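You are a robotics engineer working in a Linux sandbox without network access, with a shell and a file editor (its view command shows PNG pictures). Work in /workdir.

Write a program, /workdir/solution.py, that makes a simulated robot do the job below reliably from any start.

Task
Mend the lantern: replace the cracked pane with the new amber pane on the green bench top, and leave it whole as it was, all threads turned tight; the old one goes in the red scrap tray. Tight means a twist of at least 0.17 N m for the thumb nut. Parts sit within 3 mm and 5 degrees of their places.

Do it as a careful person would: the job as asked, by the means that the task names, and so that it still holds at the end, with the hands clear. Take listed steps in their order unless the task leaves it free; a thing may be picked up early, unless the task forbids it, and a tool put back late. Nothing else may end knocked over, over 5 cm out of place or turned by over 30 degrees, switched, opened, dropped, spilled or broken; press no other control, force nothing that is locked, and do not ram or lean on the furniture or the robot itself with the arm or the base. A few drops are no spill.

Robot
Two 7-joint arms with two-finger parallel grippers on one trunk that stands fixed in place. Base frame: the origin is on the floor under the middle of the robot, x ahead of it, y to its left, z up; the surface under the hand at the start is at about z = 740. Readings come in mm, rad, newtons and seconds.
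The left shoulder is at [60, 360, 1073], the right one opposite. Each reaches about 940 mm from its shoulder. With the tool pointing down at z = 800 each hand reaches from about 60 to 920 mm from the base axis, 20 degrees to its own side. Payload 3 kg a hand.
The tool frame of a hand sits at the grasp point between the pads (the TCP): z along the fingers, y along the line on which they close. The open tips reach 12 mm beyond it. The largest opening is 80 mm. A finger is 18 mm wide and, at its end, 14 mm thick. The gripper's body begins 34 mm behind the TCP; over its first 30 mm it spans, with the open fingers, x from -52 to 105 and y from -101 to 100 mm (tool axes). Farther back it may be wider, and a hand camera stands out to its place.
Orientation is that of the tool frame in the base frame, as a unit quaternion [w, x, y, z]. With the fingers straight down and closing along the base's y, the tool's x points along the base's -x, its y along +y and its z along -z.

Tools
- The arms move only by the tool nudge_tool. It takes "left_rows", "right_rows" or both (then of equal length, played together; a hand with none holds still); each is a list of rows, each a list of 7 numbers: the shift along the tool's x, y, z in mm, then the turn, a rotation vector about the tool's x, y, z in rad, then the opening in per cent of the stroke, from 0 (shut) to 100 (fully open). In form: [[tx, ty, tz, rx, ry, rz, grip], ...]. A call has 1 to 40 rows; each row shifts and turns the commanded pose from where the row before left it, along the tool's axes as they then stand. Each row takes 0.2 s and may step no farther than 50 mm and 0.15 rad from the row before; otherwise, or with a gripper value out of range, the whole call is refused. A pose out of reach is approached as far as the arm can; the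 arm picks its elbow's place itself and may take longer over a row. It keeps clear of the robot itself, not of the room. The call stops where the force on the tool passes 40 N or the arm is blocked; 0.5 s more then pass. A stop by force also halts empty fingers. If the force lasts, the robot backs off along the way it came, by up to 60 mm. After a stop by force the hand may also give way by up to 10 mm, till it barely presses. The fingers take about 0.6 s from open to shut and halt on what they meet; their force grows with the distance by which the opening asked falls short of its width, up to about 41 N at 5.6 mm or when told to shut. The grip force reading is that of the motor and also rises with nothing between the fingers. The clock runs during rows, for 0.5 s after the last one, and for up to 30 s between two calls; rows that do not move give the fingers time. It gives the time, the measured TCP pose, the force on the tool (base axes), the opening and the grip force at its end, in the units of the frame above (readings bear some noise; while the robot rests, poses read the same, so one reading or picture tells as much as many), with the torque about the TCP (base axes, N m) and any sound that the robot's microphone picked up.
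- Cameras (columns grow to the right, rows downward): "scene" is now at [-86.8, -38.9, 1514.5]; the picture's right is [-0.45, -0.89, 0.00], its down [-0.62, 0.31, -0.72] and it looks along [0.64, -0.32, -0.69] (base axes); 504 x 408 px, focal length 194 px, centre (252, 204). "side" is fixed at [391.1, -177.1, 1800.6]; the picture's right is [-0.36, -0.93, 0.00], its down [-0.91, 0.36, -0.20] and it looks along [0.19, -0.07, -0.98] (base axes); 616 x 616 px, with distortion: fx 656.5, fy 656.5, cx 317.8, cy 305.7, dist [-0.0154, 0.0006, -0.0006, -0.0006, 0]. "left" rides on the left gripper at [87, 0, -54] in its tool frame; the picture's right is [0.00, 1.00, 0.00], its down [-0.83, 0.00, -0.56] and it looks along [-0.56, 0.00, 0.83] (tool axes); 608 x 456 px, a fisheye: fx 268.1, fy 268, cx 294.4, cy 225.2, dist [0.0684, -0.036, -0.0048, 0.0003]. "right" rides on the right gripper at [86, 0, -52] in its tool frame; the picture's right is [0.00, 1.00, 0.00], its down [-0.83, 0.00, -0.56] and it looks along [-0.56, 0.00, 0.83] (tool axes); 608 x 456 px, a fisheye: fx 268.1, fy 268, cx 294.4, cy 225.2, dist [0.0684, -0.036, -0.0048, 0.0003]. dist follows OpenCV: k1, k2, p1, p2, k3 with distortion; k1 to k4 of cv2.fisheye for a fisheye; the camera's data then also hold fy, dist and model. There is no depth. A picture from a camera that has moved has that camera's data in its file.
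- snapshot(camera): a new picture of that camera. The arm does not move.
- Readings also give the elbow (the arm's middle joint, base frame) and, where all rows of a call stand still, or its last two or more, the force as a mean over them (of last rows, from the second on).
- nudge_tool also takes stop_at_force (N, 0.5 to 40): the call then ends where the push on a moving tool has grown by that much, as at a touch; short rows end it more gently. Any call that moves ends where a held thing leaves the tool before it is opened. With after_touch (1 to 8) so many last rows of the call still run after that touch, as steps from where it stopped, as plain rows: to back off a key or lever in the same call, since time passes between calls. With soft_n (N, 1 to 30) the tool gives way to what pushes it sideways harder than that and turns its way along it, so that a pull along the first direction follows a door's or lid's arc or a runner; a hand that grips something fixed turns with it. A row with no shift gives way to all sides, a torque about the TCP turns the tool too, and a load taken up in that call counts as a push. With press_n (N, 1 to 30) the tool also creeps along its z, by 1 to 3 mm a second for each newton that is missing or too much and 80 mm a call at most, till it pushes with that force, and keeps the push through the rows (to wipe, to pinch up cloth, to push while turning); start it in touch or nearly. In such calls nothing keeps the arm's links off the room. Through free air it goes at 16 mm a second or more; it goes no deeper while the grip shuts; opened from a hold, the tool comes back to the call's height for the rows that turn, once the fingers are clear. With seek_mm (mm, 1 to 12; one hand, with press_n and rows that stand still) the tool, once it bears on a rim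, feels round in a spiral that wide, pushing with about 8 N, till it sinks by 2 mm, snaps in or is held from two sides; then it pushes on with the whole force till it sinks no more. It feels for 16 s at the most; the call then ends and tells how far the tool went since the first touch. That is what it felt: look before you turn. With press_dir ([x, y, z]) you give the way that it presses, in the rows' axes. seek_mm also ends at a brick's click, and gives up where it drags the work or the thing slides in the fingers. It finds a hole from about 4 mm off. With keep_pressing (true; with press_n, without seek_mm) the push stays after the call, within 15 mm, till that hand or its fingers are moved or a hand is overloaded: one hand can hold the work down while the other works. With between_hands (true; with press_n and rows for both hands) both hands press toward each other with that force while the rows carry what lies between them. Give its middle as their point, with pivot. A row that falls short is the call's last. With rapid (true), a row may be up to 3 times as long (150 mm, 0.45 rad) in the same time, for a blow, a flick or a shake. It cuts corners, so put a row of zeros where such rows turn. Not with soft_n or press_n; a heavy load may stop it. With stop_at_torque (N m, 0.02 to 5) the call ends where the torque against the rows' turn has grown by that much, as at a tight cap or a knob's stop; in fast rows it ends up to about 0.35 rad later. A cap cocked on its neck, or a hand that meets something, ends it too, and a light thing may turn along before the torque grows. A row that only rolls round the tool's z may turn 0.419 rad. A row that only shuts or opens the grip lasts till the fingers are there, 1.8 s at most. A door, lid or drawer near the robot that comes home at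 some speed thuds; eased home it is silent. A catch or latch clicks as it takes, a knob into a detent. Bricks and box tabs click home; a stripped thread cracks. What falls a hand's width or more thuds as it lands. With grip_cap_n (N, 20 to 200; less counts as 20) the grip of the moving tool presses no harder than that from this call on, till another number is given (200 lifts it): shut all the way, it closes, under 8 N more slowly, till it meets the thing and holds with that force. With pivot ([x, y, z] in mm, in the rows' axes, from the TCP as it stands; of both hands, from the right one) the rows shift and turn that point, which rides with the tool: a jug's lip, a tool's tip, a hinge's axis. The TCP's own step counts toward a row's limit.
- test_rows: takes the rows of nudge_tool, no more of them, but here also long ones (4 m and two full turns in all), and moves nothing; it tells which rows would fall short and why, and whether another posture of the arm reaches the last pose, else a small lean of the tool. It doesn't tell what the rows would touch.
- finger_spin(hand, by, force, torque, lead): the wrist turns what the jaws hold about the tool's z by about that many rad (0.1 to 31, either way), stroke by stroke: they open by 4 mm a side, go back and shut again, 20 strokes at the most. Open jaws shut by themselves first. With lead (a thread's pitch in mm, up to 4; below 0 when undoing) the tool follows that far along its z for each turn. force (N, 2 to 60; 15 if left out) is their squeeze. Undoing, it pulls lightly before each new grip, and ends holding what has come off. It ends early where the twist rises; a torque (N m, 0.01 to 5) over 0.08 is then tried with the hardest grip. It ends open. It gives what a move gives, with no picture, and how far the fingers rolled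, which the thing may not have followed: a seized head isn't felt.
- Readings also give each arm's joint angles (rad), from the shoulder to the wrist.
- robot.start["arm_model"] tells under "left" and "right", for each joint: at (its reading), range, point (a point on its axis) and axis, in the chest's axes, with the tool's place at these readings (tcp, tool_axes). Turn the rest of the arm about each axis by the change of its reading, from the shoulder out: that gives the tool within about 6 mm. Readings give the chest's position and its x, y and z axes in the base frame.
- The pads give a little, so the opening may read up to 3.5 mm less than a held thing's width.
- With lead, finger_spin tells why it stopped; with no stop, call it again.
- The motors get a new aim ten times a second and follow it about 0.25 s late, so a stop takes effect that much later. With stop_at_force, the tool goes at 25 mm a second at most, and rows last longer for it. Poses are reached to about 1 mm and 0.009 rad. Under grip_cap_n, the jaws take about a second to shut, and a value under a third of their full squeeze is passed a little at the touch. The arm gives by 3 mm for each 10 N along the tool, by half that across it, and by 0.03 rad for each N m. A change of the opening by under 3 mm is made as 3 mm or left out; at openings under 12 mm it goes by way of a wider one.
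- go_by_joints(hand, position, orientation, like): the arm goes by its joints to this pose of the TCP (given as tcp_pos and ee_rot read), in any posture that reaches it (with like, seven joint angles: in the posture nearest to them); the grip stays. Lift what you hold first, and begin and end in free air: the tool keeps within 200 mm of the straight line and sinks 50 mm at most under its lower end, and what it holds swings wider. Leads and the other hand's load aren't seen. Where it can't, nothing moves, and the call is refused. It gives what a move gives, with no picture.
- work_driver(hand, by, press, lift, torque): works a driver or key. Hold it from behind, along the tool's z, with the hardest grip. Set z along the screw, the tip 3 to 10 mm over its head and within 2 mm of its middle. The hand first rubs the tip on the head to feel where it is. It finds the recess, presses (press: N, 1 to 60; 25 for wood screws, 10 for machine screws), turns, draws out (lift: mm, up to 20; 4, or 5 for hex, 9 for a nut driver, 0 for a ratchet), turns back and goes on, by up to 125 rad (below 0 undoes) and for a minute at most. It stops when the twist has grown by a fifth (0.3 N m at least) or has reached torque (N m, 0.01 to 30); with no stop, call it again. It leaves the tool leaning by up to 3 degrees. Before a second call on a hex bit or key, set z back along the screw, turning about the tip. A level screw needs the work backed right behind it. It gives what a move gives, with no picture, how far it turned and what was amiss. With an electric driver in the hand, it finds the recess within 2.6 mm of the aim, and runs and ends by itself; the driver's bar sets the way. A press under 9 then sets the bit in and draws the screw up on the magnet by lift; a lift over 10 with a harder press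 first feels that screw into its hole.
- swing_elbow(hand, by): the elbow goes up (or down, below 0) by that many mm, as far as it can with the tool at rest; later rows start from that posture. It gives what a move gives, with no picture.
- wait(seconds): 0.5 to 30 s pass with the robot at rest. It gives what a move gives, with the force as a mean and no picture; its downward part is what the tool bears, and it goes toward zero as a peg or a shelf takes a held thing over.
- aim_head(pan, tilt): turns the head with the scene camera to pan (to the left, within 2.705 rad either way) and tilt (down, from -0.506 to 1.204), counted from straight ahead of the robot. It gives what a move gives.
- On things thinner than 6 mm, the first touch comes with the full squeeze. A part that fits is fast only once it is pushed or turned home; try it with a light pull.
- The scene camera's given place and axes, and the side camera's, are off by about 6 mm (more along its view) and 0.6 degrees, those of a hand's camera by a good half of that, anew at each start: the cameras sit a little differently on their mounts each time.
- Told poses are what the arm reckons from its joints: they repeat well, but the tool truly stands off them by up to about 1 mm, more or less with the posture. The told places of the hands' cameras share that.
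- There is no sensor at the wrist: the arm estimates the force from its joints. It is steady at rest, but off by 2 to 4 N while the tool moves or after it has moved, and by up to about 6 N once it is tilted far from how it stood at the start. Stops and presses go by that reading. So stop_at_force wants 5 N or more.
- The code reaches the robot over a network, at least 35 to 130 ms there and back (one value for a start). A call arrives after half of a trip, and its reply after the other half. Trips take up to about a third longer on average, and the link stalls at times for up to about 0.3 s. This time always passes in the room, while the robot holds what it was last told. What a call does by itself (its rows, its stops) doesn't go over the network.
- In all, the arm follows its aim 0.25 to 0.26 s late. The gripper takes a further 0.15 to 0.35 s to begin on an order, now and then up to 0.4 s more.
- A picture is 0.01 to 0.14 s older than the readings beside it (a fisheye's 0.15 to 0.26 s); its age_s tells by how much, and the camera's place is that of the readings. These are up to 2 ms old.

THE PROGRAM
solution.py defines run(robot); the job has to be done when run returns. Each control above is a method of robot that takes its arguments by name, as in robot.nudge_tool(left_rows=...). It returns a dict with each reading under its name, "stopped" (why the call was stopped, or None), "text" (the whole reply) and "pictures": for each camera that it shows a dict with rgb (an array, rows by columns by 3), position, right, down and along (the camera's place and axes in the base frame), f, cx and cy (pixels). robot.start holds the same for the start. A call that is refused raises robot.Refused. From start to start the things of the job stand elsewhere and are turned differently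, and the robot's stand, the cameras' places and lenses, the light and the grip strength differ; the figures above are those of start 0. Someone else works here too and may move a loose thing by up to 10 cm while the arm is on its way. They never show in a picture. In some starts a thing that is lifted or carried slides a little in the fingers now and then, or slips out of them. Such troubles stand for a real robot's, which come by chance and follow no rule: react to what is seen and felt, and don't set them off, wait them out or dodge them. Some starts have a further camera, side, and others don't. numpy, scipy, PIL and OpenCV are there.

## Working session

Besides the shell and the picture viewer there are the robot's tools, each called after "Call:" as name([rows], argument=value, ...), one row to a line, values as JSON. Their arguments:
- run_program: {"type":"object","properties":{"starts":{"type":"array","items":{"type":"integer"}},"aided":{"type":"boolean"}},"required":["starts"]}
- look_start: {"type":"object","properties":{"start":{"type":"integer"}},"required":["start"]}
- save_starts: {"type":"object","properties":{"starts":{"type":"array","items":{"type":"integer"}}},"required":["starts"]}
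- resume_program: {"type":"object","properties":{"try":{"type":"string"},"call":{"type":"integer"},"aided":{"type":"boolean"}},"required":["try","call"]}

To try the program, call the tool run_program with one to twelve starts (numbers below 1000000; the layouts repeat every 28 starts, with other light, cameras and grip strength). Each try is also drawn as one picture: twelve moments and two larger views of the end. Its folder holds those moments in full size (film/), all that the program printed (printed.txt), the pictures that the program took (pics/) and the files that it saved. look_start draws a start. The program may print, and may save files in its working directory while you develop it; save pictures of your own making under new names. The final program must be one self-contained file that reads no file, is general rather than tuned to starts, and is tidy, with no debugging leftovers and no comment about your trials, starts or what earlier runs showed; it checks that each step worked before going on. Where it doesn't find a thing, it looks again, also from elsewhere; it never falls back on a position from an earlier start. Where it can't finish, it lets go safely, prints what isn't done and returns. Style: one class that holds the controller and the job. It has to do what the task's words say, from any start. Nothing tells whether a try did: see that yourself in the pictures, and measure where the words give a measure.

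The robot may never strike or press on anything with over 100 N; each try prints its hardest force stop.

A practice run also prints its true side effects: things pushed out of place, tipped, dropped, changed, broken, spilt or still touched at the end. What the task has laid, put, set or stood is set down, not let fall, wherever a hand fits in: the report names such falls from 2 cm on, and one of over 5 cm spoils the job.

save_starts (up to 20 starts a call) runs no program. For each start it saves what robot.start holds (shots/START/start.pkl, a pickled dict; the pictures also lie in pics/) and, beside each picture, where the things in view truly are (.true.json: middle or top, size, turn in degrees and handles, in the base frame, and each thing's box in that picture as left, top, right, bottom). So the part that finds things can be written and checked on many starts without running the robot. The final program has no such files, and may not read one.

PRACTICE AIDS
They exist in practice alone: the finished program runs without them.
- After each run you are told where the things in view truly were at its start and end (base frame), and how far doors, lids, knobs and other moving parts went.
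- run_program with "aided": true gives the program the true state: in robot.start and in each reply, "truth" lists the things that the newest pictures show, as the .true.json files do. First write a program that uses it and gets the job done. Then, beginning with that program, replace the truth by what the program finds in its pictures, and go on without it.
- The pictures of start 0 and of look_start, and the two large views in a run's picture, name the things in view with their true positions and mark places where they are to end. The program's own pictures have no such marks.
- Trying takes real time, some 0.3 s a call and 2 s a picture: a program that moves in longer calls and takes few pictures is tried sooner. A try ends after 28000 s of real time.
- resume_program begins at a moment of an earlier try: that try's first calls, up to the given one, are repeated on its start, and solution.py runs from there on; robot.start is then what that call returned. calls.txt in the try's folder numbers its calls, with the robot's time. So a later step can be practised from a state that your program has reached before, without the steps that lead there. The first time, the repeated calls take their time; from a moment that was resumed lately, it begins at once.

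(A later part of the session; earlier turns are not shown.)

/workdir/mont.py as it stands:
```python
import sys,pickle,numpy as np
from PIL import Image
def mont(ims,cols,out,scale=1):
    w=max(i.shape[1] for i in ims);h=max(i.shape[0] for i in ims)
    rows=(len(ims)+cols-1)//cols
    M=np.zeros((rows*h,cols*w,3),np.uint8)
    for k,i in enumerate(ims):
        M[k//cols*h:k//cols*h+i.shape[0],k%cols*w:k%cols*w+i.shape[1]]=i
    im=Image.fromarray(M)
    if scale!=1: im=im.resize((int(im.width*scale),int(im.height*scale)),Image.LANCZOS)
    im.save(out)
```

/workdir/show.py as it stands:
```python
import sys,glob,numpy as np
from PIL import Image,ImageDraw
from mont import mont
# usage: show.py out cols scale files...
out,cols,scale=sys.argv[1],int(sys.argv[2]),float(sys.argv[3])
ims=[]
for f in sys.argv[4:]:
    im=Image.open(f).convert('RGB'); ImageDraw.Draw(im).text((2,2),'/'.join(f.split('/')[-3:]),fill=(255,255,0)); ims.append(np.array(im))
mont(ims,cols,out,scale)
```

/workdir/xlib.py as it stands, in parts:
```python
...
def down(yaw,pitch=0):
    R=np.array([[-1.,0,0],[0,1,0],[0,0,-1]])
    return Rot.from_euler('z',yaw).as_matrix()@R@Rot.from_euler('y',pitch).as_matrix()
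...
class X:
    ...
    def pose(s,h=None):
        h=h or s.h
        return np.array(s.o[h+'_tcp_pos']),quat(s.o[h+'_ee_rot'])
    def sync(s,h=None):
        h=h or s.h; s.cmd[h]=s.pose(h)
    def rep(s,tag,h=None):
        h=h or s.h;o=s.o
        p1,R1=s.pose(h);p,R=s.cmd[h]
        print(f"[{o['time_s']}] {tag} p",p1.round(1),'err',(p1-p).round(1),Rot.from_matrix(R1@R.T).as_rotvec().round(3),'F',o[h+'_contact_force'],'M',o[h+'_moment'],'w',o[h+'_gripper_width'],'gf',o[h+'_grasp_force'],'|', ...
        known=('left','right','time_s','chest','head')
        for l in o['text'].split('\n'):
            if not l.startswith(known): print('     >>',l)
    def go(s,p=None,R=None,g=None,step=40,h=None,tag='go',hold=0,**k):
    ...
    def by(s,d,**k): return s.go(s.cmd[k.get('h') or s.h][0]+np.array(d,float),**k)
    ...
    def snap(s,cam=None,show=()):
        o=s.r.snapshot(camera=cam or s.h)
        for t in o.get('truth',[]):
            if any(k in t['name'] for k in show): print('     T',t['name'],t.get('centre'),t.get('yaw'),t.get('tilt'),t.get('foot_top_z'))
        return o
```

Call:
run_program(starts=[0], aided=true)

```text
start 0: the program ran to its end; ended at 136 s after 16 calls; force stops 0; side effects: none; picture: runs/004_start0/film.png
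truly, at the start (base frame, mm): white lantern middle [621.0, -303.0, 807.0], turned -50.0 degrees; amber pane middle [588.0, -264.0, 795.0], turned 40.0 degrees; amber pane middle [620.0, -505.0, 791.0], turned -90.0 degrees; lantern frame middle [621.0, -303.0, 847.0], turned -50.0 degrees; lantern roof middle [621.0, -303.0, 878.0], turned -50.0 degrees; thumb nut middle [548.0, -297.0, 871.0], turned -50.0 degrees; thumb nut middle [695.0, -309.0, 871.0], turned -50.0 degrees; cracked pane middle [582.0, -337.0, 795.0], turned -50.0 degrees; red scrap tray top [480.0, -520.0, 744.0], turned -90.0 degrees; red scrap tray middle [480.0, -520.0, 752.0], turned -90.0 degrees
truly, at the end (base frame, mm): white lantern middle [617.0, -304.0, 807.0], turned -50.0 degrees; amber pane middle [583.0, -264.0, 795.0], turned 40.0 degrees; amber pane middle [620.0, -505.0, 791.0], turned -90.0 degrees; lantern frame middle [617.0, -304.0, 847.0], turned -50.0 degrees; lantern roof middle [617.0, -304.0, 878.0], turned -50.0 degrees; thumb nut middle [544.0, -298.0, 875.0], turned -51.0 degrees; thumb nut middle [690.0, -310.0, 871.0], turned -50.0 degrees; cracked pane middle [577.0, -338.0, 795.0], turned -50.0 degrees; red scrap tray top [480.0, -520.0, 744.0], turned -90.0 degrees; red scrap tray middle [480.0, -520.0, 752.0], turned -90.0 degrees; leaflet middle [815.0, -152.0, 885.0], turned -93.0 degrees
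7.3  877.6] err [-1.1 -0.7  1.6] [-0.    -0.006 -3.136] F [-0.3, 0.6, 1.4] M [-0.13, 0.21, -0.01] w 38.4 gf 0.0 | None
     >> fingers rolled: -6.283
     >> strokes: 3
time_s: 33.9
left_tcp_pos: [332.8, 199.6, 1126.8]
left_ee_rot: [0.0, 0.0, 1.0, 0.001]
left_contact_force: [1.6, -1.7, -0.8]
left_mean force: [1.75, -1.76, -0.9]
left_moment: [0.12, 0.25, 0.01]
left_gripper_width: 80.1
left_grasp_force: 0.1
left_joint angles: [0.703, -0.787, -0.138, 2.616, -0.101, 1.311, 0.632]
left_elbow: [-60.2, 476.2, 1354.1]
right_tcp_pos: [546.5, -297.3, 877.6]
right_ee_rot: [0.002, 1.0, 0.003, 0.0]
right_contact_force: [-0.3, 0.6, 1.4]
right_mean force: [-0.26, 0.64, 1.33]
right_moment: [-0.13, 0.21, -0.01]
right_gripper_width: 38.4
right_grasp_force: 0.0
right_joint angles: [-0.724, 0.251, 0.822, 2.421, -0.347, 0.576, -2.772]
right_elbow: [200.2, -403.1, 1364.9]
chest position: [0.1, 0.3, 1072.8]
chest axes: [[1.0, 0.0, 0.0], [0.0, 1.0, 0.0], [0.0, 0.0, 1.0]]
head pan, tilt: [-0.466, 0.766]
fingers rolled: -6.283
strokes: 3
     T white lantern [620.0, -304.0, 807.0] -50.0 0 [740.0, 874.0]
     T thumb nut [547.0, -297.0, 872.0] -50.0 0 [861.0, 883.0]
     T thumb nut [693.0, -310.0, 871.0] -50.0 0 [860.0, 882.0]
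[68.4] spin{'by': -6.28, 'lead': -1.5, 'force': 30} p [ 545.4 -297.4  879.3] err [-1.1 -0.1  1.7] [ 0.    -0.008  0.006] F [-1.6, 1.5, 0.8] M [-0.09, -0.07, -0.13] w 38.4 gf 0.1 | None
     >> fingers rolled: -6.283
     >> strokes: 3
     T white lantern [619.0, -304.0, 807.0] -50.0 0 [740.0, 874.0]
     T thumb nut [545.0, -298.0, 873.0] -49.0 0 [862.0, 884.0]
     T thumb nut [692.0, -310.0, 871.0] -50.0 0 [860.0, 882.0]
[101.6] spin{'by': -6.28, 'lead': -1.5, 'force': 30} p [ 544.5 -297.5  880. ] err [-0.9 -0.1  0.7] [0.006 0.    0.004] F [-0.8, 0.7, 0.7] M [-0.15, -0.04, -0.08] w 38.4 gf 0.0 | None
     >> fingers rolled: -6.283
     >> strokes: 3
     T white lantern [618.0, -304.0, 807.0] -50.0 0 [740.0, 874.0]
     T thumb nut [545.0, -298.0, 874.0] -50.0 0 [863.0, 885.0]
     T thumb nut [691.0, -310.0, 871.0] -50.0 0 [860.0, 882.0]
[136.3] spin{'by': -6.28, 'lead': -1.5, 'force': 30} p [ 543.4 -298.2  881. ] err [-1.1 -0.7  1. ] [0.008 0.004 0.002] F [-1.5, -0.9, 0.4] M [-0.01, -0.06, 0.0] w 38.4 gf 0.1 | None
     >> fingers rolled: -6.283
     >> strokes: 3
     T white lantern [617.0, -304.0, 807.0] -50.0 0 [740.0, 874.0]
     T thumb nut [544.0, -298.0, 875.0] -51.0 0 [864.0, 886.0]
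     T thumb nut [690.0, -310.0, 871.0] -50.0 0 [860.0, 882.0]
```

```bash
cd /workdir; ls -l --time-style=full-iso runs/004_start0/ runs/004_start0/pics | cut -c30-; head -20 runs/004_start0/printed.txt; P=runs/004_start0/pics; python3 show.py my/a.png 3 1 $(ls $P/*_right.png | tail -n +2 | head -6)
```

```text
13 1970-01-01 00:00:00.000000000 +0000 calls.txt
96 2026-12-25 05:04:48.045786371 +0000 film
45 1970-01-01 00:00:00.000000000 +0000 film.png
96 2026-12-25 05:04:32.220593659 +0000 pics
77 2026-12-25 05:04:32.245785704 +0000 printed.txt
64 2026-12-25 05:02:33.509407280 +0000 solution.py



66 1970-01-01 00:00:00.000000000 +0000 000_left.json
78 1970-01-01 00:00:00.000000000 +0000 000_left.png
70 1970-01-01 00:00:00.000000000 +0000 000_right.json
65 1970-01-01 00:00:00.000000000 +0000 000_right.png
97 1970-01-01 00:00:00.000000000 +0000 000_scene.json
02 1970-01-01 00:00:00.000000000 +0000 000_scene.png
78 1970-01-01 00:00:00.000000000 +0000 000_side.json
05 1970-01-01 00:00:00.000000000 +0000 000_side.png
68 1970-01-01 00:00:00.000000000 +0000 005_right.json
67 1970-01-01 00:00:00.000000000 +0000 005_right.png
71 1970-01-01 00:00:00.000000000 +0000 007_right.json
96 1970-01-01 00:00:00.000000000 +0000 007_right.png
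68 1970-01-01 00:00:00.000000000 +0000 009_right.json
11 1970-01-01 00:00:00.000000000 +0000 009_right.png
73 1970-01-01 00:00:00.000000000 +0000 012_right.json
00 1970-01-01 00:00:00.000000000 +0000 012_right.png
76 1970-01-01 00:00:00.000000000 +0000 015_right.json
22 1970-01-01 00:00:00.000000000 +0000 015_right.png
75 1970-01-01 00:00:00.000000000 +0000 018_right.json
29 1970-01-01 00:00:00.000000000 +0000 018_right.png
71 1970-01-01 00:00:00.000000000 +0000 021_right.json
50 1970-01-01 00:00:00.000000000 +0000 021_right.png
[1.8] go p [ 332.7  199.5 1126.6] err [-0.3 -0.5 -0.4] [-0.002  0.    -0.002] F [1.9, -2.3, -0.9] M [0.23, 0.19, 0.03] w 80.1 gf 0.0 | None
[4.7] go p [ 546.9 -297.5  959.9] err [-0.7 -0.9 -0.1] [0. 0. 0.] F [-1.2, 0.0, 0.8] M [-0.05, -0.05, 0.0] w 80.1 gf 0.0 | None
[6.9] go p [ 547.7 -297.1  900.7] err [ 0.1 -0.5  0.7] [0.    0.    0.002] F [-2.0, -1.1, 2.4] M [0.2, -0.08, -0.01] w 44.0 gf 0.0 | None
     T thumb nut [548.0, -297.0, 871.0] -50.0 0 [860.0, 882.0]
     T thumb nut [695.0, -309.0, 871.0] -50.0 0 [860.0, 882.0]
[7.7] go p [ 547.9 -297.   876.6] err [ 0.3 -0.4  0.6] [0. 0. 0.] F [-0.8, -0.1, 0.8] M [0.08, -0.11, -0.01] w 44.0 gf 0.0 | None
     T thumb nut [548.0, -297.0, 871.0] -50.0 0 [860.0, 882.0]
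     T thumb nut [695.0, -309.0, 871.0] -50.0 0 [860.0, 882.0]
[9.4] go p [ 547.7 -297.   876.5] err [ 0.1 -0.4  0.5] [0. 0. 0.] F [-1.0, -1.1, 1.3] M [0.13, -0.06, -0.03] w 24.1 gf 41.3 | None
     T white lantern [621.0, -303.0, 807.0] -50.0 0 [740.0, 874.0]
     T thumb nut [548.0, -297.0, 871.0] -50.0 0 [860.0, 882.0]
     T thumb nut [695.0, -309.0, 871.0] -50.0 0 [860.0, 882.0]
[33.9] spin{'by': -6.28, 'lead': -1.0, 'force': 30} p [ 546.5 -297.3  877.6] err [-1.1 -0.7  1.6] [-0.    -0.006 -3.136] F [-0.3, 0.6, 1.4] M [-0.13, 0.21, -0.01] w 38.4 gf 0.0 | None
     >> fingers rolled: -6.283
     >> strokes: 3
time_s: 33.9
left_tcp_pos: [332.8, 199.6, 1126.8]
left_ee_rot: [0.0, 0.0, 1.0, 0.001]
left_contact_force: [1.6, -1.7, -0.8]
left_mean force: [1.75, -1.76, -0.9]
```

View /workdir/my/a.png

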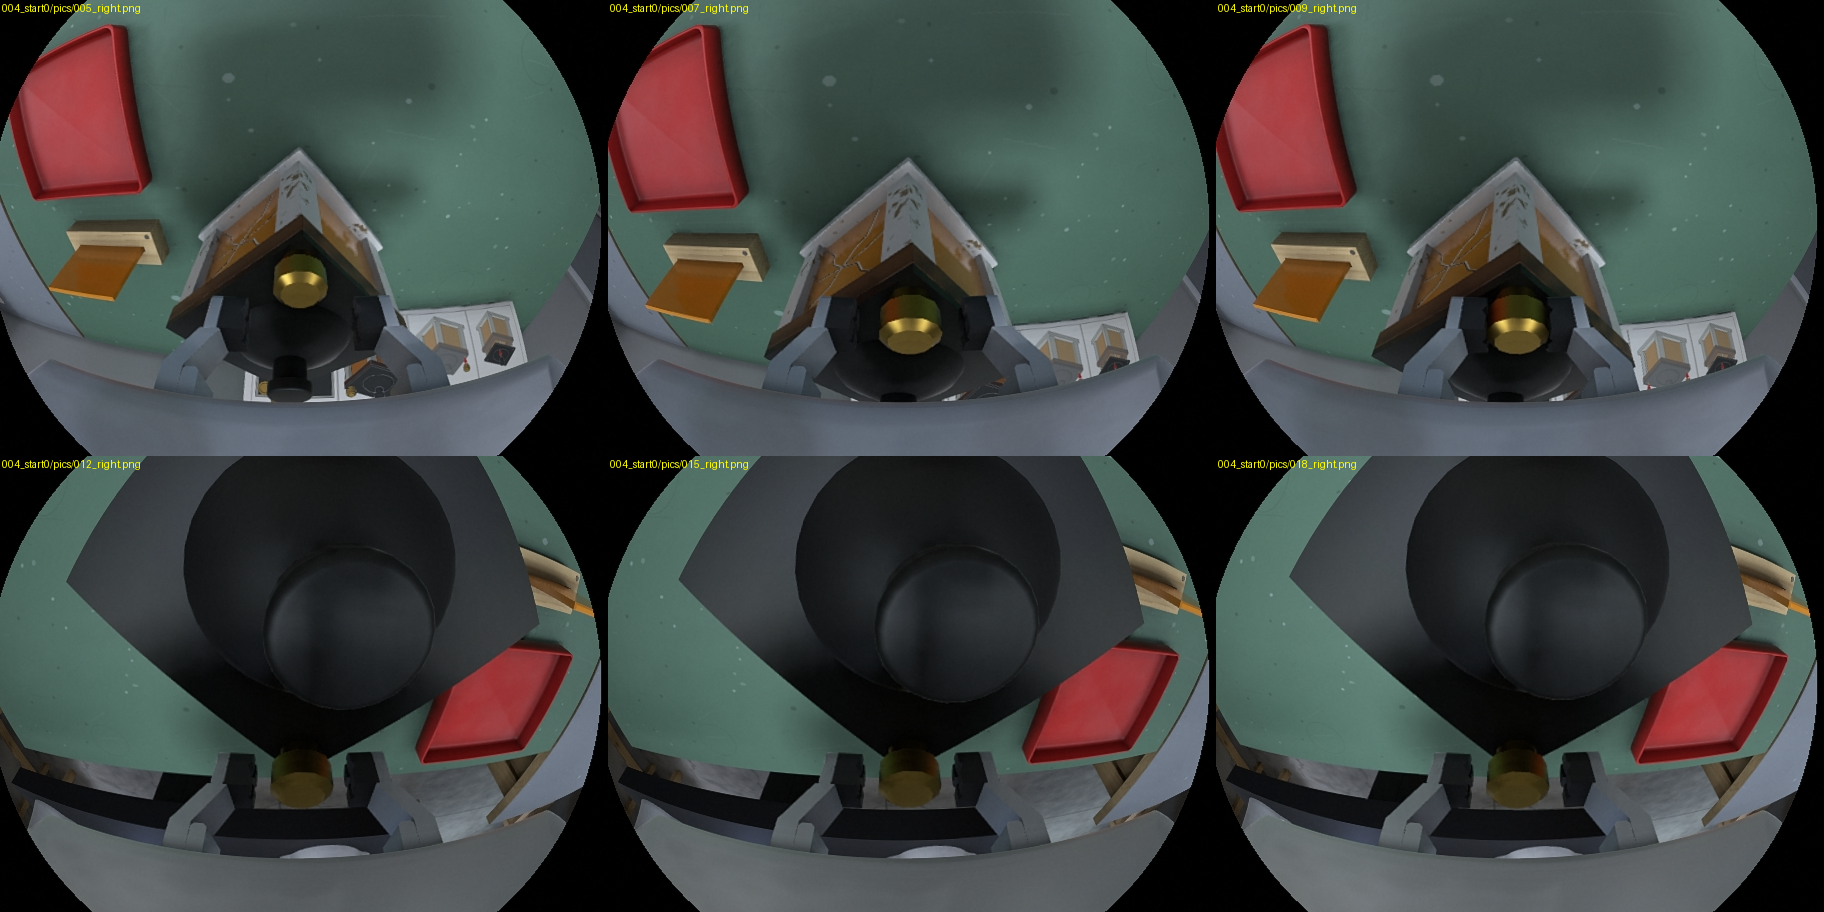

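```bash
cd /workdir; cat > layouts.py <<'E'
import json,glob,pickle,numpy as np
def layout(s):
    L={'nuts':set()}
    for f in glob.glob(f'/workdir/shots/{s}/pics/*.true.json'):
        for t in json.load(open(f))['things']:
            n=t['name']
            if 'centre' not in t: continue
            if n=='thumb nut': L['nuts'].add(tuple(t['centre']))
            elif n=='amber pane':
                if t['centre'][2]<793: L['new']=t
            else: L[n]=t
    return L
if __name__=='__main__':
  for s in range(28):
    L=layout(s)
    sh={'L':np.array([60,360]),'R':np.array([60,-360])}
    out=f'{s:2d} '
    if 'leaflet' in L:
        lf=L['leaflet'];a=np.radians(lf['yaw']);u=np.array([np.cos(a),np.sin(a)]);n=np.array([-u[1],u[0]])
        out+=' '.join(f"nut(u{(np.array(p[:2])-lf['centre'][:2])@u:5.0f} n{(np.array(p[:2])-lf['centre'][:2])@n:5.0f})" for p in sorted(L['nuts']))
    for k,v in sh.items():
        out+=f" |{k} nuts "+' '.join(f"{np.linalg.norm(np.array(p[:2])-v):.0f}" for p in L['nuts'])+f" new {np.linalg.norm(L['new']['centre'][:2]-v):.0f}"
        if 'red scrap tray' in L: out+=f" tray {np.linalg.norm(L['red scrap tray']['centre'][:2]-v):.0f}"
    print(out)
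E
python3 layouts.py
cat > solution.py <<'E'
import sys; sys.path.insert(0,'/workdir')
from xlib import *
def run(robot):
    x=X(robot)
    c=np.array([621,-303.,0])
    x.go([333,200,1127],down(0),h='left')
    n=np.array([547.6,-296.6,0])
    x.go(n+[0,0,960],down(0))
    x.go(n+[0,0,876],g=42)
    q7=x.o['right_joint angles'][6]; print(q7)
    def rows(a,dz,g):
        m=int(np.ceil(abs(a)/0.418)); return [[0,0,dz/m,0,0,a/m,g]]*m
    def call(r,tag,**k):
        x.o=robot.nudge_tool(right_rows=r,**k); x.rep(tag); print('   q',x.o['right_joint angles'])
    call(rows(1.9-q7,0,42),'wind')
    S=5.4
    for i in range(18):
        call([[0,0,0,0,0,0,0]]+rows(-S,-S/6.283,0),'turn')
        if i%3==0 or i>11: x.snap(show=['nut','white'])
        call([[0,0,-2,0,0,0,0],[0]*7,[0]*7],'pull')
        if abs(x.o['right_contact_force'][2])<2 and i>4: pass
        call([[0,0,2,0,0,0,0],[0]*6+[42]]+rows(S,0,42),'back')
E
```

```text
 0  |L nuts 818 922 new 1030 tray 975 |R nuts 492 637 new 578 tray 449
 1 nut(u  225 n -224) nut(u   79 n -204) |L nuts 728 828 new 1073 tray 1020 |R nuts 547 495 new 593 tray 470
 2 nut(u  -65 n -259) nut(u   20 n -139) |L nuts 663 800 new 1073 tray 902 |R nuts 429 526 new 593 tray 425
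 3 nut(u  -10 n -303) nut(u   94 n -198) |L nuts 743 597 new 1069 tray 925 |R nuts 448 403 new 521 tray 451
 4  |L nuts 525 595 new 853 |R nuts 896 828 new 919
 5 nut(u   35 n -255) nut(u  172 n -203) |L nuts 516 663 new 909 tray 784 |R nuts 719 785 new 860 tray 684
 6 nut(u   85 n -210) nut(u  226 n -170) |L nuts 901 772 new 1073 tray 949 |R nuts 597 585 new 593 tray 443
 7 nut(u   61 n -266) nut(u  207 n -249) |L nuts 574 699 new 980 tray 826 |R nuts 448 386 new 482 tray 334
 8 nut(u  -75 n -219) nut(u   71 n -237) |L nuts 462 587 new 878 tray 746 |R nuts 797 784 new 887 tray 721
 9 nut(u  215 n -292) nut(u  289 n -165) |L nuts 743 629 new 909 tray 892 |R nuts 802 665 new 860 tray 743
10 nut(u   53 n -262) nut(u   79 n -117) |L nuts 618 514 new 878 |R nuts 912 768 new 887
11 nut(u  158 n -229) nut(u  304 n -207) |L nuts 734 595 new 878 tray 852 |R nuts 773 748 new 887 tray 764
12 nut(u  132 n -265) nut(u  208 n -139) |L nuts 620 477 new 853 tray 750 |R nuts 850 752 new 919 tray 778
13 nut(u   86 n -262) nut(u  212 n -187) |L nuts 547 690 new 909 tray 892 |R nuts 713 808 new 860 tray 743
14 nut(u   48 n -260) nut(u  123 n -134) |L nuts 678 815 new 1048 tray 939 |R nuts 454 553 new 546 tray 408
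15 nut(u   50 n -247) nut(u   90 n -105) |L nuts 726 851 new 1091 tray 956 |R nuts 489 616 new 566 tray 398
16 nut(u  112 n -299) nut(u  240 n -227) |L nuts 749 895 new 1030 tray 975 |R nuts 447 503 new 578 tray 449
17 nut(u  230 n -256) nut(u  164 n -125) |L nuts 610 621 new 853 tray 792 |R nuts 778 906 new 919 tray 797
18 nut(u  -31 n -245) nut(u   63 n -131) |L nuts 514 654 new 926 |R nuts 786 902 new 906
19 nut(u -134 n -260) nut(u   -2 n -193) |L nuts 384 530 new 853 tray 643 |R nuts 808 865 new 919 tray 773
20 nut(u  -41 n -210) nut(u   98 n -162) |L nuts 676 816 new 1091 tray 1048 |R nuts 435 441 new 566 tray 452
21 nut(u  127 n -267) nut(u   76 n -130) |L nuts 764 688 new 1030 tray 923 |R nuts 648 503 new 578 tray 442
22 nut(u   18 n -326) nut(u  138 n -241) |L nuts 598 742 new 1004 tray 913 |R nuts 393 449 new 530 tray 402
23 nut(u  150 n -263) nut(u  286 n -207) |L nuts 871 730 new 1048 tray 1001 |R nuts 407 381 new 546 tray 425
24 nut(u  103 n -210) nut(u  239 n -154) |L nuts 636 783 new 926 tray 901 |R nuts 746 814 new 906 tray 786
25 nut(u  140 n -287) nut(u   -2 n -245) |L nuts 658 777 new 1069 tray 1031 |R nuts 412 359 new 521 tray 412
26 nut(u   81 n -251) nut(u  224 n -217) |L nuts 509 653 new 909 tray 807 |R nuts 706 737 new 860 tray 705
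27 nut(u  152 n -261) nut(u   89 n -127) |L nuts 799 748 new 1030 tray 883 |R nuts 622 476 new 578 tray 428
```

Call:
run_program(starts=[0], aided=true)

```text
start 0: the program ran to its end; ended at 167 s after 68 calls; force stops 0; side effects: none; picture: runs/005_start0/film.png
truly, at the start (base frame, mm): white lantern middle [621.0, -303.0, 807.0], turned -50.0 degrees; amber pane middle [588.0, -264.0, 795.0], turned 40.0 degrees; amber pane middle [620.0, -505.0, 791.0], turned -90.0 degrees; lantern frame middle [621.0, -303.0, 847.0], turned -50.0 degrees; lantern roof middle [621.0, -303.0, 878.0], turned -50.0 degrees; thumb nut middle [548.0, -297.0, 871.0], turned -50.0 degrees; thumb nut middle [695.0, -309.0, 871.0], turned -50.0 degrees; cracked pane middle [582.0, -337.0, 795.0], turned -50.0 degrees; red scrap tray top [480.0, -520.0, 744.0], turned -90.0 degrees; red scrap tray middle [480.0, -520.0, 752.0], turned -90.0 degrees
truly, at the end (base frame, mm): white lantern middle [620.0, -303.0, 807.0], turned -50.0 degrees; amber pane middle [586.0, -263.0, 795.0], turned 40.0 degrees; amber pane middle [620.0, -505.0, 791.0], turned -90.0 degrees; lantern frame middle [620.0, -303.0, 847.0], turned -50.0 degrees; lantern roof middle [620.0, -303.0, 878.0], turned -50.0 degrees; thumb nut middle [546.0, -297.0, 877.0], turned 72.0 degrees; thumb nut middle [693.0, -310.0, 871.0], turned -50.0 degrees; cracked pane middle [580.0, -337.0, 795.0], turned -50.0 degrees; red scrap tray top [480.0, -520.0, 744.0], turned -90.0 degrees; red scrap tray middle [480.0, -520.0, 752.0], turned -90.0 degrees; leaflet middle [815.0, -152.0, 885.0], turned -93.0 degrees
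[0.03, 0.07, -0.06] w 33.3 gf 0.1 | None
   q [0.003, 0.126, 0.124, 2.428, -0.035, 0.588, 1.857]
[144.3] turn p [ 547.7 -296.8  896.9] err [ 0.1 -0.2 20.9] [ 0.003 -0.    -2.574] F [-0.6, -1.1, 0.1] M [0.01, 0.06, 0.06] w 23.0 gf 41.0 | None
   q [-0.578, 0.161, 0.693, 2.424, -0.183, 0.599, -3.449]
     T white lantern [621.0, -303.0, 807.0] -50.0 0 [740.0, 874.0]
     T thumb nut [548.0, -297.0, 878.0] -138.0 0 [867.0, 889.0]
     T thumb nut [694.0, -309.0, 871.0] -50.0 0 [860.0, 882.0]
[145.5] pull p [ 547.5 -297.4  898.8] err [-0.1 -0.8 22.8] [ 0.003 -0.    -2.578] F [-0.6, -1.1, -2.0] M [0.16, 0.02, -0.09] w 23.0 gf 40.7 | None
   q [-0.579, 0.155, 0.695, 2.424, -0.176, 0.602, -3.452]
[149.2] back p [ 547.5 -297.   897.1] err [-0.1 -0.4 21.1] [-0.002 -0.    -1.697] F [-0.5, -0.2, 0.0] M [-0.01, 0.0, 0.06] w 33.9 gf 0.0 | None
   q [-0.024, 0.126, 0.15, 2.424, -0.035, 0.595, 1.85]
[153.2] turn p [ 547.5 -297.3  899.1] err [-0.1 -0.7 23.1] [ 0.003 -0.    -2.572] F [-1.8, -0.7, 1.4] M [-0.02, 0.03, 0.03] w 23.0 gf 41.1 | None
   q [-0.553, 0.152, 0.668, 2.424, -0.166, 0.602, -3.463]
     T white lantern [621.0, -303.0, 807.0] -50.0 0 [740.0, 874.0]
     T thumb nut [547.0, -297.0, 879.0] 170.0 0 [868.0, 890.0]
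     T thumb nut [694.0, -309.0, 871.0] -50.0 0 [860.0, 882.0]
[154.4] pull p [ 547.6 -297.1  900.8] err [ 0.  -0.5 24.8] [ 0.003 -0.    -2.574] F [-0.7, -0.6, 0.0] M [0.02, 0.21, -0.04] w 23.0 gf 40.8 | None
   q [-0.555, 0.147, 0.672, 2.424, -0.161, 0.606, -3.466]
[158.3] back p [ 547.7 -297.4  898.8] err [ 0.1 -0.8 22.8] [ 0.002 -0.002 -1.7  ] F [-0.6, 1.8, 0.0] M [-0.06, -0.02, 0.02] w 34.2 gf 0.0 | None
   q [-0.019, 0.12, 0.145, 2.424, -0.033, 0.597, 1.852]
[162.3] turn p [ 547.6 -296.9  900.3] err [ 0.  -0.3 24.3] [ 0.005  0.003 -2.57 ] F [-1.1, 0.0, 2.3] M [-0.01, 0.17, -0.12] w 0.0 gf 30.9 | None
   q [-0.527, 0.145, 0.644, 2.424, -0.15, 0.604, -3.478]
     T white lantern [620.0, -303.0, 807.0] -50.0 0 [740.0, 874.0]
     T thumb nut [547.0, -297.0, 877.0] 73.0 0 [866.0, 888.0]
     T thumb nut [693.0, -310.0, 871.0] -50.0 0 [860.0, 882.0]
[163.5] pull p [ 547.5 -296.9  901.8] err [-0.1 -0.3 25.8] [ 0.005  0.003 -2.576] F [-1.4, 0.4, 1.1] M [-0.08, 0.07, -0.08] w 0.0 gf 31.2 | None
   q [-0.527, 0.14, 0.644, 2.424, -0.145, 0.607, -3.475]
[167.4] back p [ 547.7 -297.8  899.7] err [ 0.1 -1.2 23.7] [ 0.002 -0.002 -1.702] F [-1.2, 0.4, -0.1] M [-0.02, -0.11, -0.02] w 33.9 gf 0.0 | None
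   q [-0.012, 0.119, 0.138, 2.426, -0.031, 0.597, 1.854]
```

```bash
cd /workdir; grep -v "   q" runs/005_start0/printed.txt | grep -v "white\|\[69[0-9]" | cut -c1-170 | sed 's/err \[[^]]*\] \[[^]]*\]//' | head -70
```

```text
[1.8] go p [ 332.7  199.5 1126.6]  F [1.9, -2.3, -0.9] M [0.23, 0.19, 0.03] w 80.1 gf 0.0 | None
[4.7] go p [ 547.6 -298.   960.1]  F [-0.8, 0.9, 1.5] M [-0.23, -0.07, -0.02] w 80.1 gf 0.0 | None
[7.1] go p [ 547.1 -297.6  876.8]  F [-1.2, -2.4, 1.9] M [0.27, 0.05, 0.01] w 33.0 gf 0.0 | None
0.208
[8.6] wind p [ 547.4 -297.1  877. ]  F [-1.9, 1.9, 0.1] M [0.0, -0.03, -0.19] w 33.0 gf 0.0 | None
[12.5] turn p [ 547.5 -297.   877.3]  F [-0.3, 1.1, 0.6] M [-0.17, 0.19, -0.07] w 24.1 gf 40.7 | None
     T thumb nut [547.0, -297.0, 872.0] -100.0 0 [861.0, 883.0]
[13.7] pull p [ 547.7 -297.1  877.6]  F [0.0, 1.2, -2.7] M [-0.14, 0.23, -0.07] w 24.1 gf 41.2 | None
[17.5] back p [ 547.8 -296.8  877.9]  F [0.1, 0.0, 2.6] M [-0.13, 0.01, -0.05] w 34.2 gf 0.1 | None
[21.0] turn p [ 547.4 -296.5  879. ]  F [-1.9, 0.8, 0.9] M [-0.04, -0.14, -0.11] w 24.4 gf 41.3 | None
[22.1] pull p [ 547.5 -297.3  879.6]  F [-4.8, 1.5, -3.1] M [0.02, -0.21, -0.02] w 24.4 gf 41.7 | None
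[25.9] back p [ 547.9 -297.6  879.5]  F [-0.4, 2.1, 0.7] M [-0.16, 0.06, 0.04] w 34.2 gf 0.1 | None
[29.6] turn p [ 547.7 -297.3  880.1]  F [-1.5, 1.4, -0.1] M [0.0, -0.09, -0.13] w 24.1 gf 41.0 | None
[30.8] pull p [ 547.6 -297.4  880.2]  F [-0.8, 0.9, -6.6] M [-0.01, -0.07, -0.08] w 24.1 gf 40.8 | None
[34.7] back p [ 548.  -297.4  880.3]  F [-0.7, 1.0, 0.1] M [-0.1, 0.15, -0.12] w 34.2 gf 0.0 | None
[38.5] turn p [ 547.1 -296.9  881.2]  F [-0.9, 0.1, 1.4] M [-0.09, 0.13, 0.08] w 23.8 gf 41.4 | None
     T thumb nut [547.0, -297.0, 874.0] 108.0 0 [863.0, 885.0]
[39.7] pull p [ 547.1 -297.   881.3]  F [0.4, 0.3, -5.2] M [-0.09, 0.12, 0.08] w 23.8 gf 41.8 | None
[43.6] back p [ 547.9 -296.8  881.9]  F [0.3, 1.3, 0.8] M [-0.03, 0.16, -0.02] w 33.6 gf 0.0 | None
[47.4] turn p [ 547.4 -296.7  882.8]  F [-2.2, 2.0, 0.7] M [-0.06, 0.13, -0.04] w 23.8 gf 41.1 | None
[48.5] pull p [ 547.5 -296.8  882.9]  F [0.9, 1.0, -5.4] M [-0.05, 0.14, -0.04] w 23.8 gf 41.0 | None
[52.6] back p [ 547.9 -297.1  883.2]  F [-1.2, 0.2, 0.6] M [-0.19, 0.11, -0.1] w 33.6 gf 0.2 | None
[56.4] turn p [ 547.1 -296.8  883.8]  F [-5.9, -0.5, 2.7] M [0.1, 0.02, -0.06] w 23.8 gf 40.7 | None
[57.6] pull p [ 547.4 -297.1  884.2]  F [-0.8, -0.8, -3.7] M [0.14, 0.03, 0.0] w 23.8 gf 40.7 | None
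[61.3] back p [ 547.8 -296.8  884.4]  F [-1.8, -1.2, 2.2] M [0.22, -0.01, -0.02] w 33.6 gf 0.0 | None
[65.0] turn p [ 547.5 -296.6  885.3]  F [-0.4, 1.0, 3.2] M [-0.14, 0.16, -0.12] w 23.5 gf 40.6 | None
     T thumb nut [547.0, -297.0, 877.0] -43.0 0 [866.0, 888.0]
[66.3] pull p [ 547.5 -296.8  887.4]  F [0.4, 1.4, -0.2] M [-0.23, 0.26, -0.1] w 23.5 gf 40.3 | None
[70.0] back p [ 548.1 -296.7  885.5]  F [-0.8, -0.5, -0.2] M [-0.12, 0.19, 0.03] w 33.6 gf 0.1 | None
[73.8] turn p [ 547.4 -297.3  886.7]  F [-0.7, 0.4, 0.8] M [-0.1, 0.05, -0.04] w 24.1 gf 41.2 | None
[74.9] pull p [ 547.6 -297.2  888.6]  F [0.3, 0.0, 0.5] M [-0.06, 0.2, -0.06] w 24.1 gf 40.8 | None
[78.8] back p [ 548.1 -297.1  887.2]  F [-0.9, 0.2, -1.4] M [-0.1, 0.08, 0.06] w 33.9 gf 0.0 | None
[82.6] turn p [ 548.  -296.9  888.6]  F [-1.5, -0.1, 0.8] M [0.0, -0.19, -0.06] w 24.1 gf 40.9 | None
[83.8] pull p [ 547.9 -297.   889.8]  F [-1.5, -0.2, -0.4] M [0.03, -0.07, -0.09] w 24.1 gf 40.9 | None
[87.5] back p [ 548.4 -296.8  888.4]  F [-1.4, -0.7, 1.4] M [0.03, 0.06, -0.05] w 34.2 gf 0.1 | None
[91.2] turn p [ 548.  -297.4  889.1]  F [-2.1, 1.2, -0.9] M [0.11, 0.09, -0.09] w 23.8 gf 41.6 | None
     T thumb nut [548.0, -298.0, 878.0] 166.0 0 [867.0, 889.0]
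[92.5] pull p [ 547.9 -297.5  891.1]  F [-1.2, 0.3, -1.1] M [0.0, -0.03, -0.09] w 23.8 gf 40.6 | None
[96.2] back p [ 548.1 -297.3  889.9]  F [-0.1, -0.1, 1.9] M [-0.04, 0.01, 0.04] w 33.9 gf 0.0 | None
[100.0] turn p [ 548.2 -297.2  890.3]  F [-2.2, -0.7, 1.7] M [0.13, -0.15, -0.11] w 23.8 gf 40.6 | None
[101.2] pull p [ 548.  -297.1  892.4]  F [-1.3, 0.0, 0.0] M [0.03, -0.03, -0.07] w 23.8 gf 40.5 | None
[104.9] back p [ 547.8 -297.3  890.9]  F [-1.4, 0.6, 1.4] M [-0.17, 0.01, -0.15] w 33.9 gf 0.0 | None
[108.5] turn p [ 547.8 -297.   891.3]  F [-0.8, 1.2, 2.7] M [-0.13, -0.09, -0.07] w 23.8 gf 41.2 | None
[109.6] pull p [ 547.8 -296.9  893.9]  F [-2.2, 0.1, 0.6] M [0.02, -0.07, -0.02] w 23.8 gf 40.9 | None
[113.4] back p [ 547.7 -297.6  892.2]  F [-0.3, -0.8, 0.6] M [-0.08, -0.03, -0.15] w 33.6 gf 0.0 | None
[117.1] turn p [ 547.4 -297.2  893. ]  F [-0.1, 3.3, 1.7] M [-0.22, 0.04, -0.1] w 23.2 gf 41.0 | None
     T thumb nut [547.0, -298.0, 878.0] 14.0 0 [867.0, 889.0]
[118.3] pull p [ 547.5 -297.1  895.1]  F [-2.4, 0.4, -0.4] M [0.0, -0.2, -0.07] w 23.2 gf 40.5 | None
[122.4] back p [ 547.6 -297.2  893.5]  F [-1.5, -0.4, 0.8] M [-0.14, 0.13, -0.06] w 33.3 gf 0.1 | None
[126.3] turn p [ 548.  -297.   894.5]  F [0.6, 1.7, 0.9] M [-0.22, 0.35, 0.03] w 23.2 gf 41.5 | None
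     T thumb nut [548.0, -297.0, 878.0] -37.0 0 [867.0, 889.0]
[127.5] pull p [ 548.  -296.9  896. ]  F [-0.5, 1.7, 0.6] M [-0.17, 0.17, 0.07] w 23.2 gf 40.6 | None
[131.5] back p [ 547.7 -297.1  894.8]  F [-0.5, 3.0, 1.0] M [-0.39, 0.05, -0.05] w 33.3 gf 0.1 | None
[135.4] turn p [ 547.5 -297.3  895.7]  F [-0.6, -0.3, 1.4] M [-0.04, 0.09, -0.04] w 23.5 gf 41.4 | None
     T thumb nut [547.0, -297.0, 878.0] -87.0 0 [867.0, 889.0]
[136.6] pull p [ 547.4 -297.3  897.9]  F [-1.3, 0.8, -0.1] M [-0.12, -0.05, -0.23] w 23.5 gf 41.2 | None
[140.5] back p [ 547.3 -296.8  895.8]  F [-0.4, 0.4, 0.8] M [0.03, 0.07, -0.06] w 33.3 gf 0.1 | None
[144.3] turn p [ 547.7 -296.8  896.9]  F [-0.6, -1.1, 0.1] M [0.01, 0.06, 0.06] w 23.0 gf 41.0 | None
     T thumb nut [548.0, -297.0, 878.0] -138.0 0 [867.0, 889.0]
[145.5] pull p [ 547.5 -297.4  898.8]  F [-0.6, -1.1, -2.0] M [0.16, 0.02, -0.09] w 23.0 gf 40.7 | None
[149.2] back p [ 547.5 -297.   897.1]  F [-0.5, -0.2, 0.0] M [-0.01, 0.0, 0.06] w 33.9 gf 0.0 | None
[153.2] turn p [ 547.5 -297.3  899.1]  F [-1.8, -0.7, 1.4] M [-0.02, 0.03, 0.03] w 23.0 gf 41.1 | None
     T thumb nut [547.0, -297.0, 879.0] 170.0 0 [868.0, 890.0]
[154.4] pull p [ 547.6 -297.1  900.8]  F [-0.7, -0.6, 0.0] M [0.02, 0.21, -0.04] w 23.0 gf 40.8 | None
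[158.3] back p [ 547.7 -297.4  898.8]  F [-0.6, 1.8, 0.0] M [-0.06, -0.02, 0.02] w 34.2 gf 0.0 | None
[162.3] turn p [ 547.6 -296.9  900.3]  F [-1.1, 0.0, 2.3] M [-0.01, 0.17, -0.12] w 0.0 gf 30.9 | None
     T thumb nut [547.0, -297.0, 877.0] 73.0 0 [866.0, 888.0]
[163.5] pull p [ 547.5 -296.9  901.8]  F [-1.4, 0.4, 1.1] M [-0.08, 0.07, -0.08] w 0.0 gf 31.2 | None
[167.4] back p [ 547.7 -297.8  899.7]  F [-1.2, 0.4, -0.1] M [-0.02, -0.11, -0.02] w 33.9 gf 0.0 | None
```

```bash
cd /workdir; cat >> xlib.py <<'E'
def roll(a,dz,g):
    m=int(np.ceil(abs(a)/0.418)); return [[0,0,dz/m,0,0,a/m,g]]*m
def call(x,r,tag,**k):
    x.o=x.r.nudge_tool(**{x.h+'_rows':[[float(v) for v in q] for q in r]},**k); x.sync(); x.rep(tag); x.g[x.h]=r[-1][6]
def q7(x): return x.o[x.h+'_joint angles'][6]
def tr(x,name,near=None):
    T=[t for t in x.snap()['truth'] if t['name']==name and 'centre' in t]
    if near is not None: T.sort(key=lambda t:np.linalg.norm(np.array(t['centre'])[:2]-near[:2]))
    print('   T',T[0]); return T[0]
E
cat > solution.py <<'E'
import sys; sys.path.insert(0,'/workdir')
from xlib import *
def run(robot):
    x=X(robot)
    c=np.array([621,-303.,0])
    x.go([333,200,1127],down(0),h='left')
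    def unscrew(n,park):
        x.go(n+[0,0,960],down(0),g=42)
        x.go(n+[0,0,876],g=42)
        call(x,roll(1.85-q7(x),0,42),'wind')
        S=5.3
        for i in range(9):
            p,R=x.pose(); d=R.T@(n+[0,0,876+i*S/6.283]-p)
            call(x,[[0,0,d[2],0,0,0,42],[0,0,0,0,0,0,0]]+roll(-S,-S/6.283,0),'turn')
            if i>=5:
                z=x.pose()[0][2]
                call(x,[[0,0,-3,0,0,0,0],[0]*7,[0]*7],'pull')
                if x.pose()[0][2]-z>2: break
            call(x,[[0]*6+[42]]+roll(S,0,42),'back')
        x.by([0,0,40],step=10); x.snap(show=['nut'])
        call(x,roll(0.2-q7(x),0,0),'unwind')
        x.snap()
        x.go(park+[0,0,930],down(0))
        x.go(park+[0,0,770]); x.snap(show=['nut'])
        x.go(park+[0,0,750],step=4,stop_at_force=5)
        x.go(g=55); x.by([0,0,40]); x.snap(show=['nut']); x.by([0,0,150])
    unscrew(np.array([547.6,-296.6,0]),np.array([440,-340.,0]))
    unscrew(np.array([694.2,-309.4,0]),np.array([440,-280.,0]))
    x.go(c+[0,0,980],down(0)); t=tr(x,'lantern roof'); c=np.array(t['centre'])*[1,1,0]
    x.go(c+[0,0,930],g=55); x.snap()
    x.go(c+[0,0,896]); x.go(g=0); x.snap()
    x.by([0,0,50],step=8); x.snap(show=['lantern'])
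    park=np.array([480,-140.,0])
    x.go(park+[0,0,950]); x.go(park+[0,0,800]); x.go(park+[0,0,775],step=4,stop_at_force=6)
    x.go(g=55); x.by([0,0,60]); x.snap(show=['roof']); x.by([0,0,120]); x.snap()
    x.go(c+[0,0,980],g=100);x.snap(show=['lantern'])
    a=np.radians(40)
    x.go(c+[40,30,920],down(a));x.snap()
    x.go(c+[-30,-30,900],down(a));x.snap()
E
```

```text
(no output)
```

Call:
run_program(starts=[0], aided=true)

```text
start 0: the program ran to its end; ended at 182 s after 90 calls; force stops 0; side effects: none; picture: runs/006_start0/film.png
truly, at the start (base frame, mm): white lantern middle [621.0, -303.0, 807.0], turned -50.0 degrees; amber pane middle [588.0, -264.0, 795.0], turned 40.0 degrees; amber pane middle [620.0, -505.0, 791.0], turned -90.0 degrees; lantern frame middle [621.0, -303.0, 847.0], turned -50.0 degrees; lantern roof middle [621.0, -303.0, 878.0], turned -50.0 degrees; thumb nut middle [548.0, -297.0, 871.0], turned -50.0 degrees; thumb nut middle [695.0, -309.0, 871.0], turned -50.0 degrees; cracked pane middle [582.0, -337.0, 795.0], turned -50.0 degrees; red scrap tray top [480.0, -520.0, 744.0], turned -90.0 degrees; red scrap tray middle [480.0, -520.0, 752.0], turned -90.0 degrees
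truly, at the end (base frame, mm): white lantern middle [621.0, -304.0, 807.0], turned -49.0 degrees; amber pane middle [660.0, -270.0, 795.0], turned -49.0 degrees; amber pane middle [587.0, -264.0, 795.0], turned 41.0 degrees; amber pane middle [655.0, -344.0, 795.0], turned 41.0 degrees; amber pane middle [620.0, -505.0, 791.0], turned -90.0 degrees; lantern frame middle [620.0, -304.0, 847.0], turned -49.0 degrees; lantern roof middle [481.0, -140.0, 764.0], turned -49.0 degrees; thumb nut middle [440.0, -339.0, 751.0], turned 11.0 degrees; thumb nut middle [440.0, -277.0, 751.0], turned 0.0 degrees; cracked pane middle [581.0, -338.0, 795.0], turned -49.0 degrees; red scrap tray top [480.0, -520.0, 744.0], turned -90.0 degrees; red scrap tray middle [480.0, -520.0, 752.0], turned -90.0 degrees; leaflet middle [815.0, -152.0, 885.0], turned -93.0 degrees
4] go p [ 620.5 -304.2  895.3] err [ 0.5 -0.2 -0.7] [-0.004  0.004 -0.004] F [-2.4, 0.5, 0.0] M [-0.11, 0.01, -0.09] w 44.2 gf 0.0 | None
[166.6] go p [ 620.4 -304.   895.2] err [ 0.4  0.  -0.8] [-0.002  0.004 -0.004] F [-2.3, 0.8, 0.4] M [-0.13, 0.02, -0.11] w 26.9 gf 41.3 | None
[168.6] go p [ 620.6 -304.3  944.9] err [ 0.6 -0.3 -1.1] [-0.002  0.004 -0.004] F [-1.3, -0.6, -1.6] M [0.14, 0.02, -0.01] w 26.9 gf 41.0 | None
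     T white lantern [621.0, -304.0, 807.0] -49.0 0 [740.0, 874.0]
     T lantern frame [620.0, -304.0, 847.0] -49.0 0 [840.0, 854.0]
     T lantern roof [620.0, -304.0, 928.0] -49.0 0 [904.0, 952.0]
[170.4] go p [ 481.1 -140.8  949.1] err [ 1.1 -0.8 -0.9] [-0.004  0.004 -0.004] F [-0.7, -1.1, -1.0] M [0.08, -0.04, -0.01] w 26.9 gf 41.2 | None
[171.8] go p [ 480.4 -139.8  799.2] err [ 0.4  0.2 -0.8] [-0.002  0.002 -0.004] F [-1.9, -2.1, 0.8] M [0.31, -0.03, -0.01] w 26.9 gf 40.5 | None
[173.9] go p [ 481.6 -139.8  781. ] err [1.6 0.2 6. ] [-0.002  0.004 -0.006] F [-0.6, 0.3, 0.5] M [0.27, 0.02, -0.08] w 26.9 gf 40.5 | stopped in row 7 (right hand): the force on the tool changed by as much as was asked; the commanded pose now lies on the row's line, as far along as the tool got
     >> stopped in row 7 (right hand): the force on the tool changed by as much as was asked; the commanded pose now lies on the row's line, as far along as the tool got
[175.0] go p [ 481.6 -139.8  781. ] err [0. 0. 0.] [0.    0.    0.002] F [-0.4, -0.2, 2.3] M [0.22, 0.02, -0.05] w 44.0 gf 0.1 | None
[176.0] go p [ 480.7 -140.8  840.2] err [-0.9 -1.  -0.8] [-0.    -0.002  0.002] F [-0.5, -0.4, 1.1] M [0.06, 0.11, -0.11] w 44.0 gf 0.2 | None
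     T lantern roof [481.0, -140.0, 764.0] -49.0 0 [740.0, 788.0]
[177.2] go p [ 481.1 -140.3  960.6] err [-0.5 -0.5 -0.4] [ 0.002 -0.002  0.002] F [-0.5, -1.0, 0.3] M [0.2, 0.04, -0.08] w 44.0 gf 0.1 | None
[179.1] go p [ 620.  -303.7  979.9] err [ 0.   0.3 -0.1] [ 0.002 -0.     0.004] F [-2.5, 0.5, 1.0] M [-0.01, -0.05, -0.16] w 79.8 gf 0.1 | None
     T white lantern [621.0, -304.0, 807.0] -49.0 0 [740.0, 874.0]
     T lantern frame [620.0, -304.0, 847.0] -49.0 0 [840.0, 854.0]
     T lantern roof [481.0, -140.0, 764.0] -49.0 0 [740.0, 788.0]
[181.0] go p [ 659.6 -274.   919.3] err [-0.4  0.  -0.7] [-0.001 -0.003  0.004] F [-2.1, -1.0, 0.4] M [0.11, -0.02, 0.11] w 79.8 gf 0.0 | None
[182.2] go p [ 589.3 -334.3  899.1] err [-0.7 -0.3 -0.9] [-0.002 -0.007  0.004] F [-1.1, 0.7, 1.4] M [-0.01, 0.07, -0.19] w 79.8 gf 0.0 | None
```

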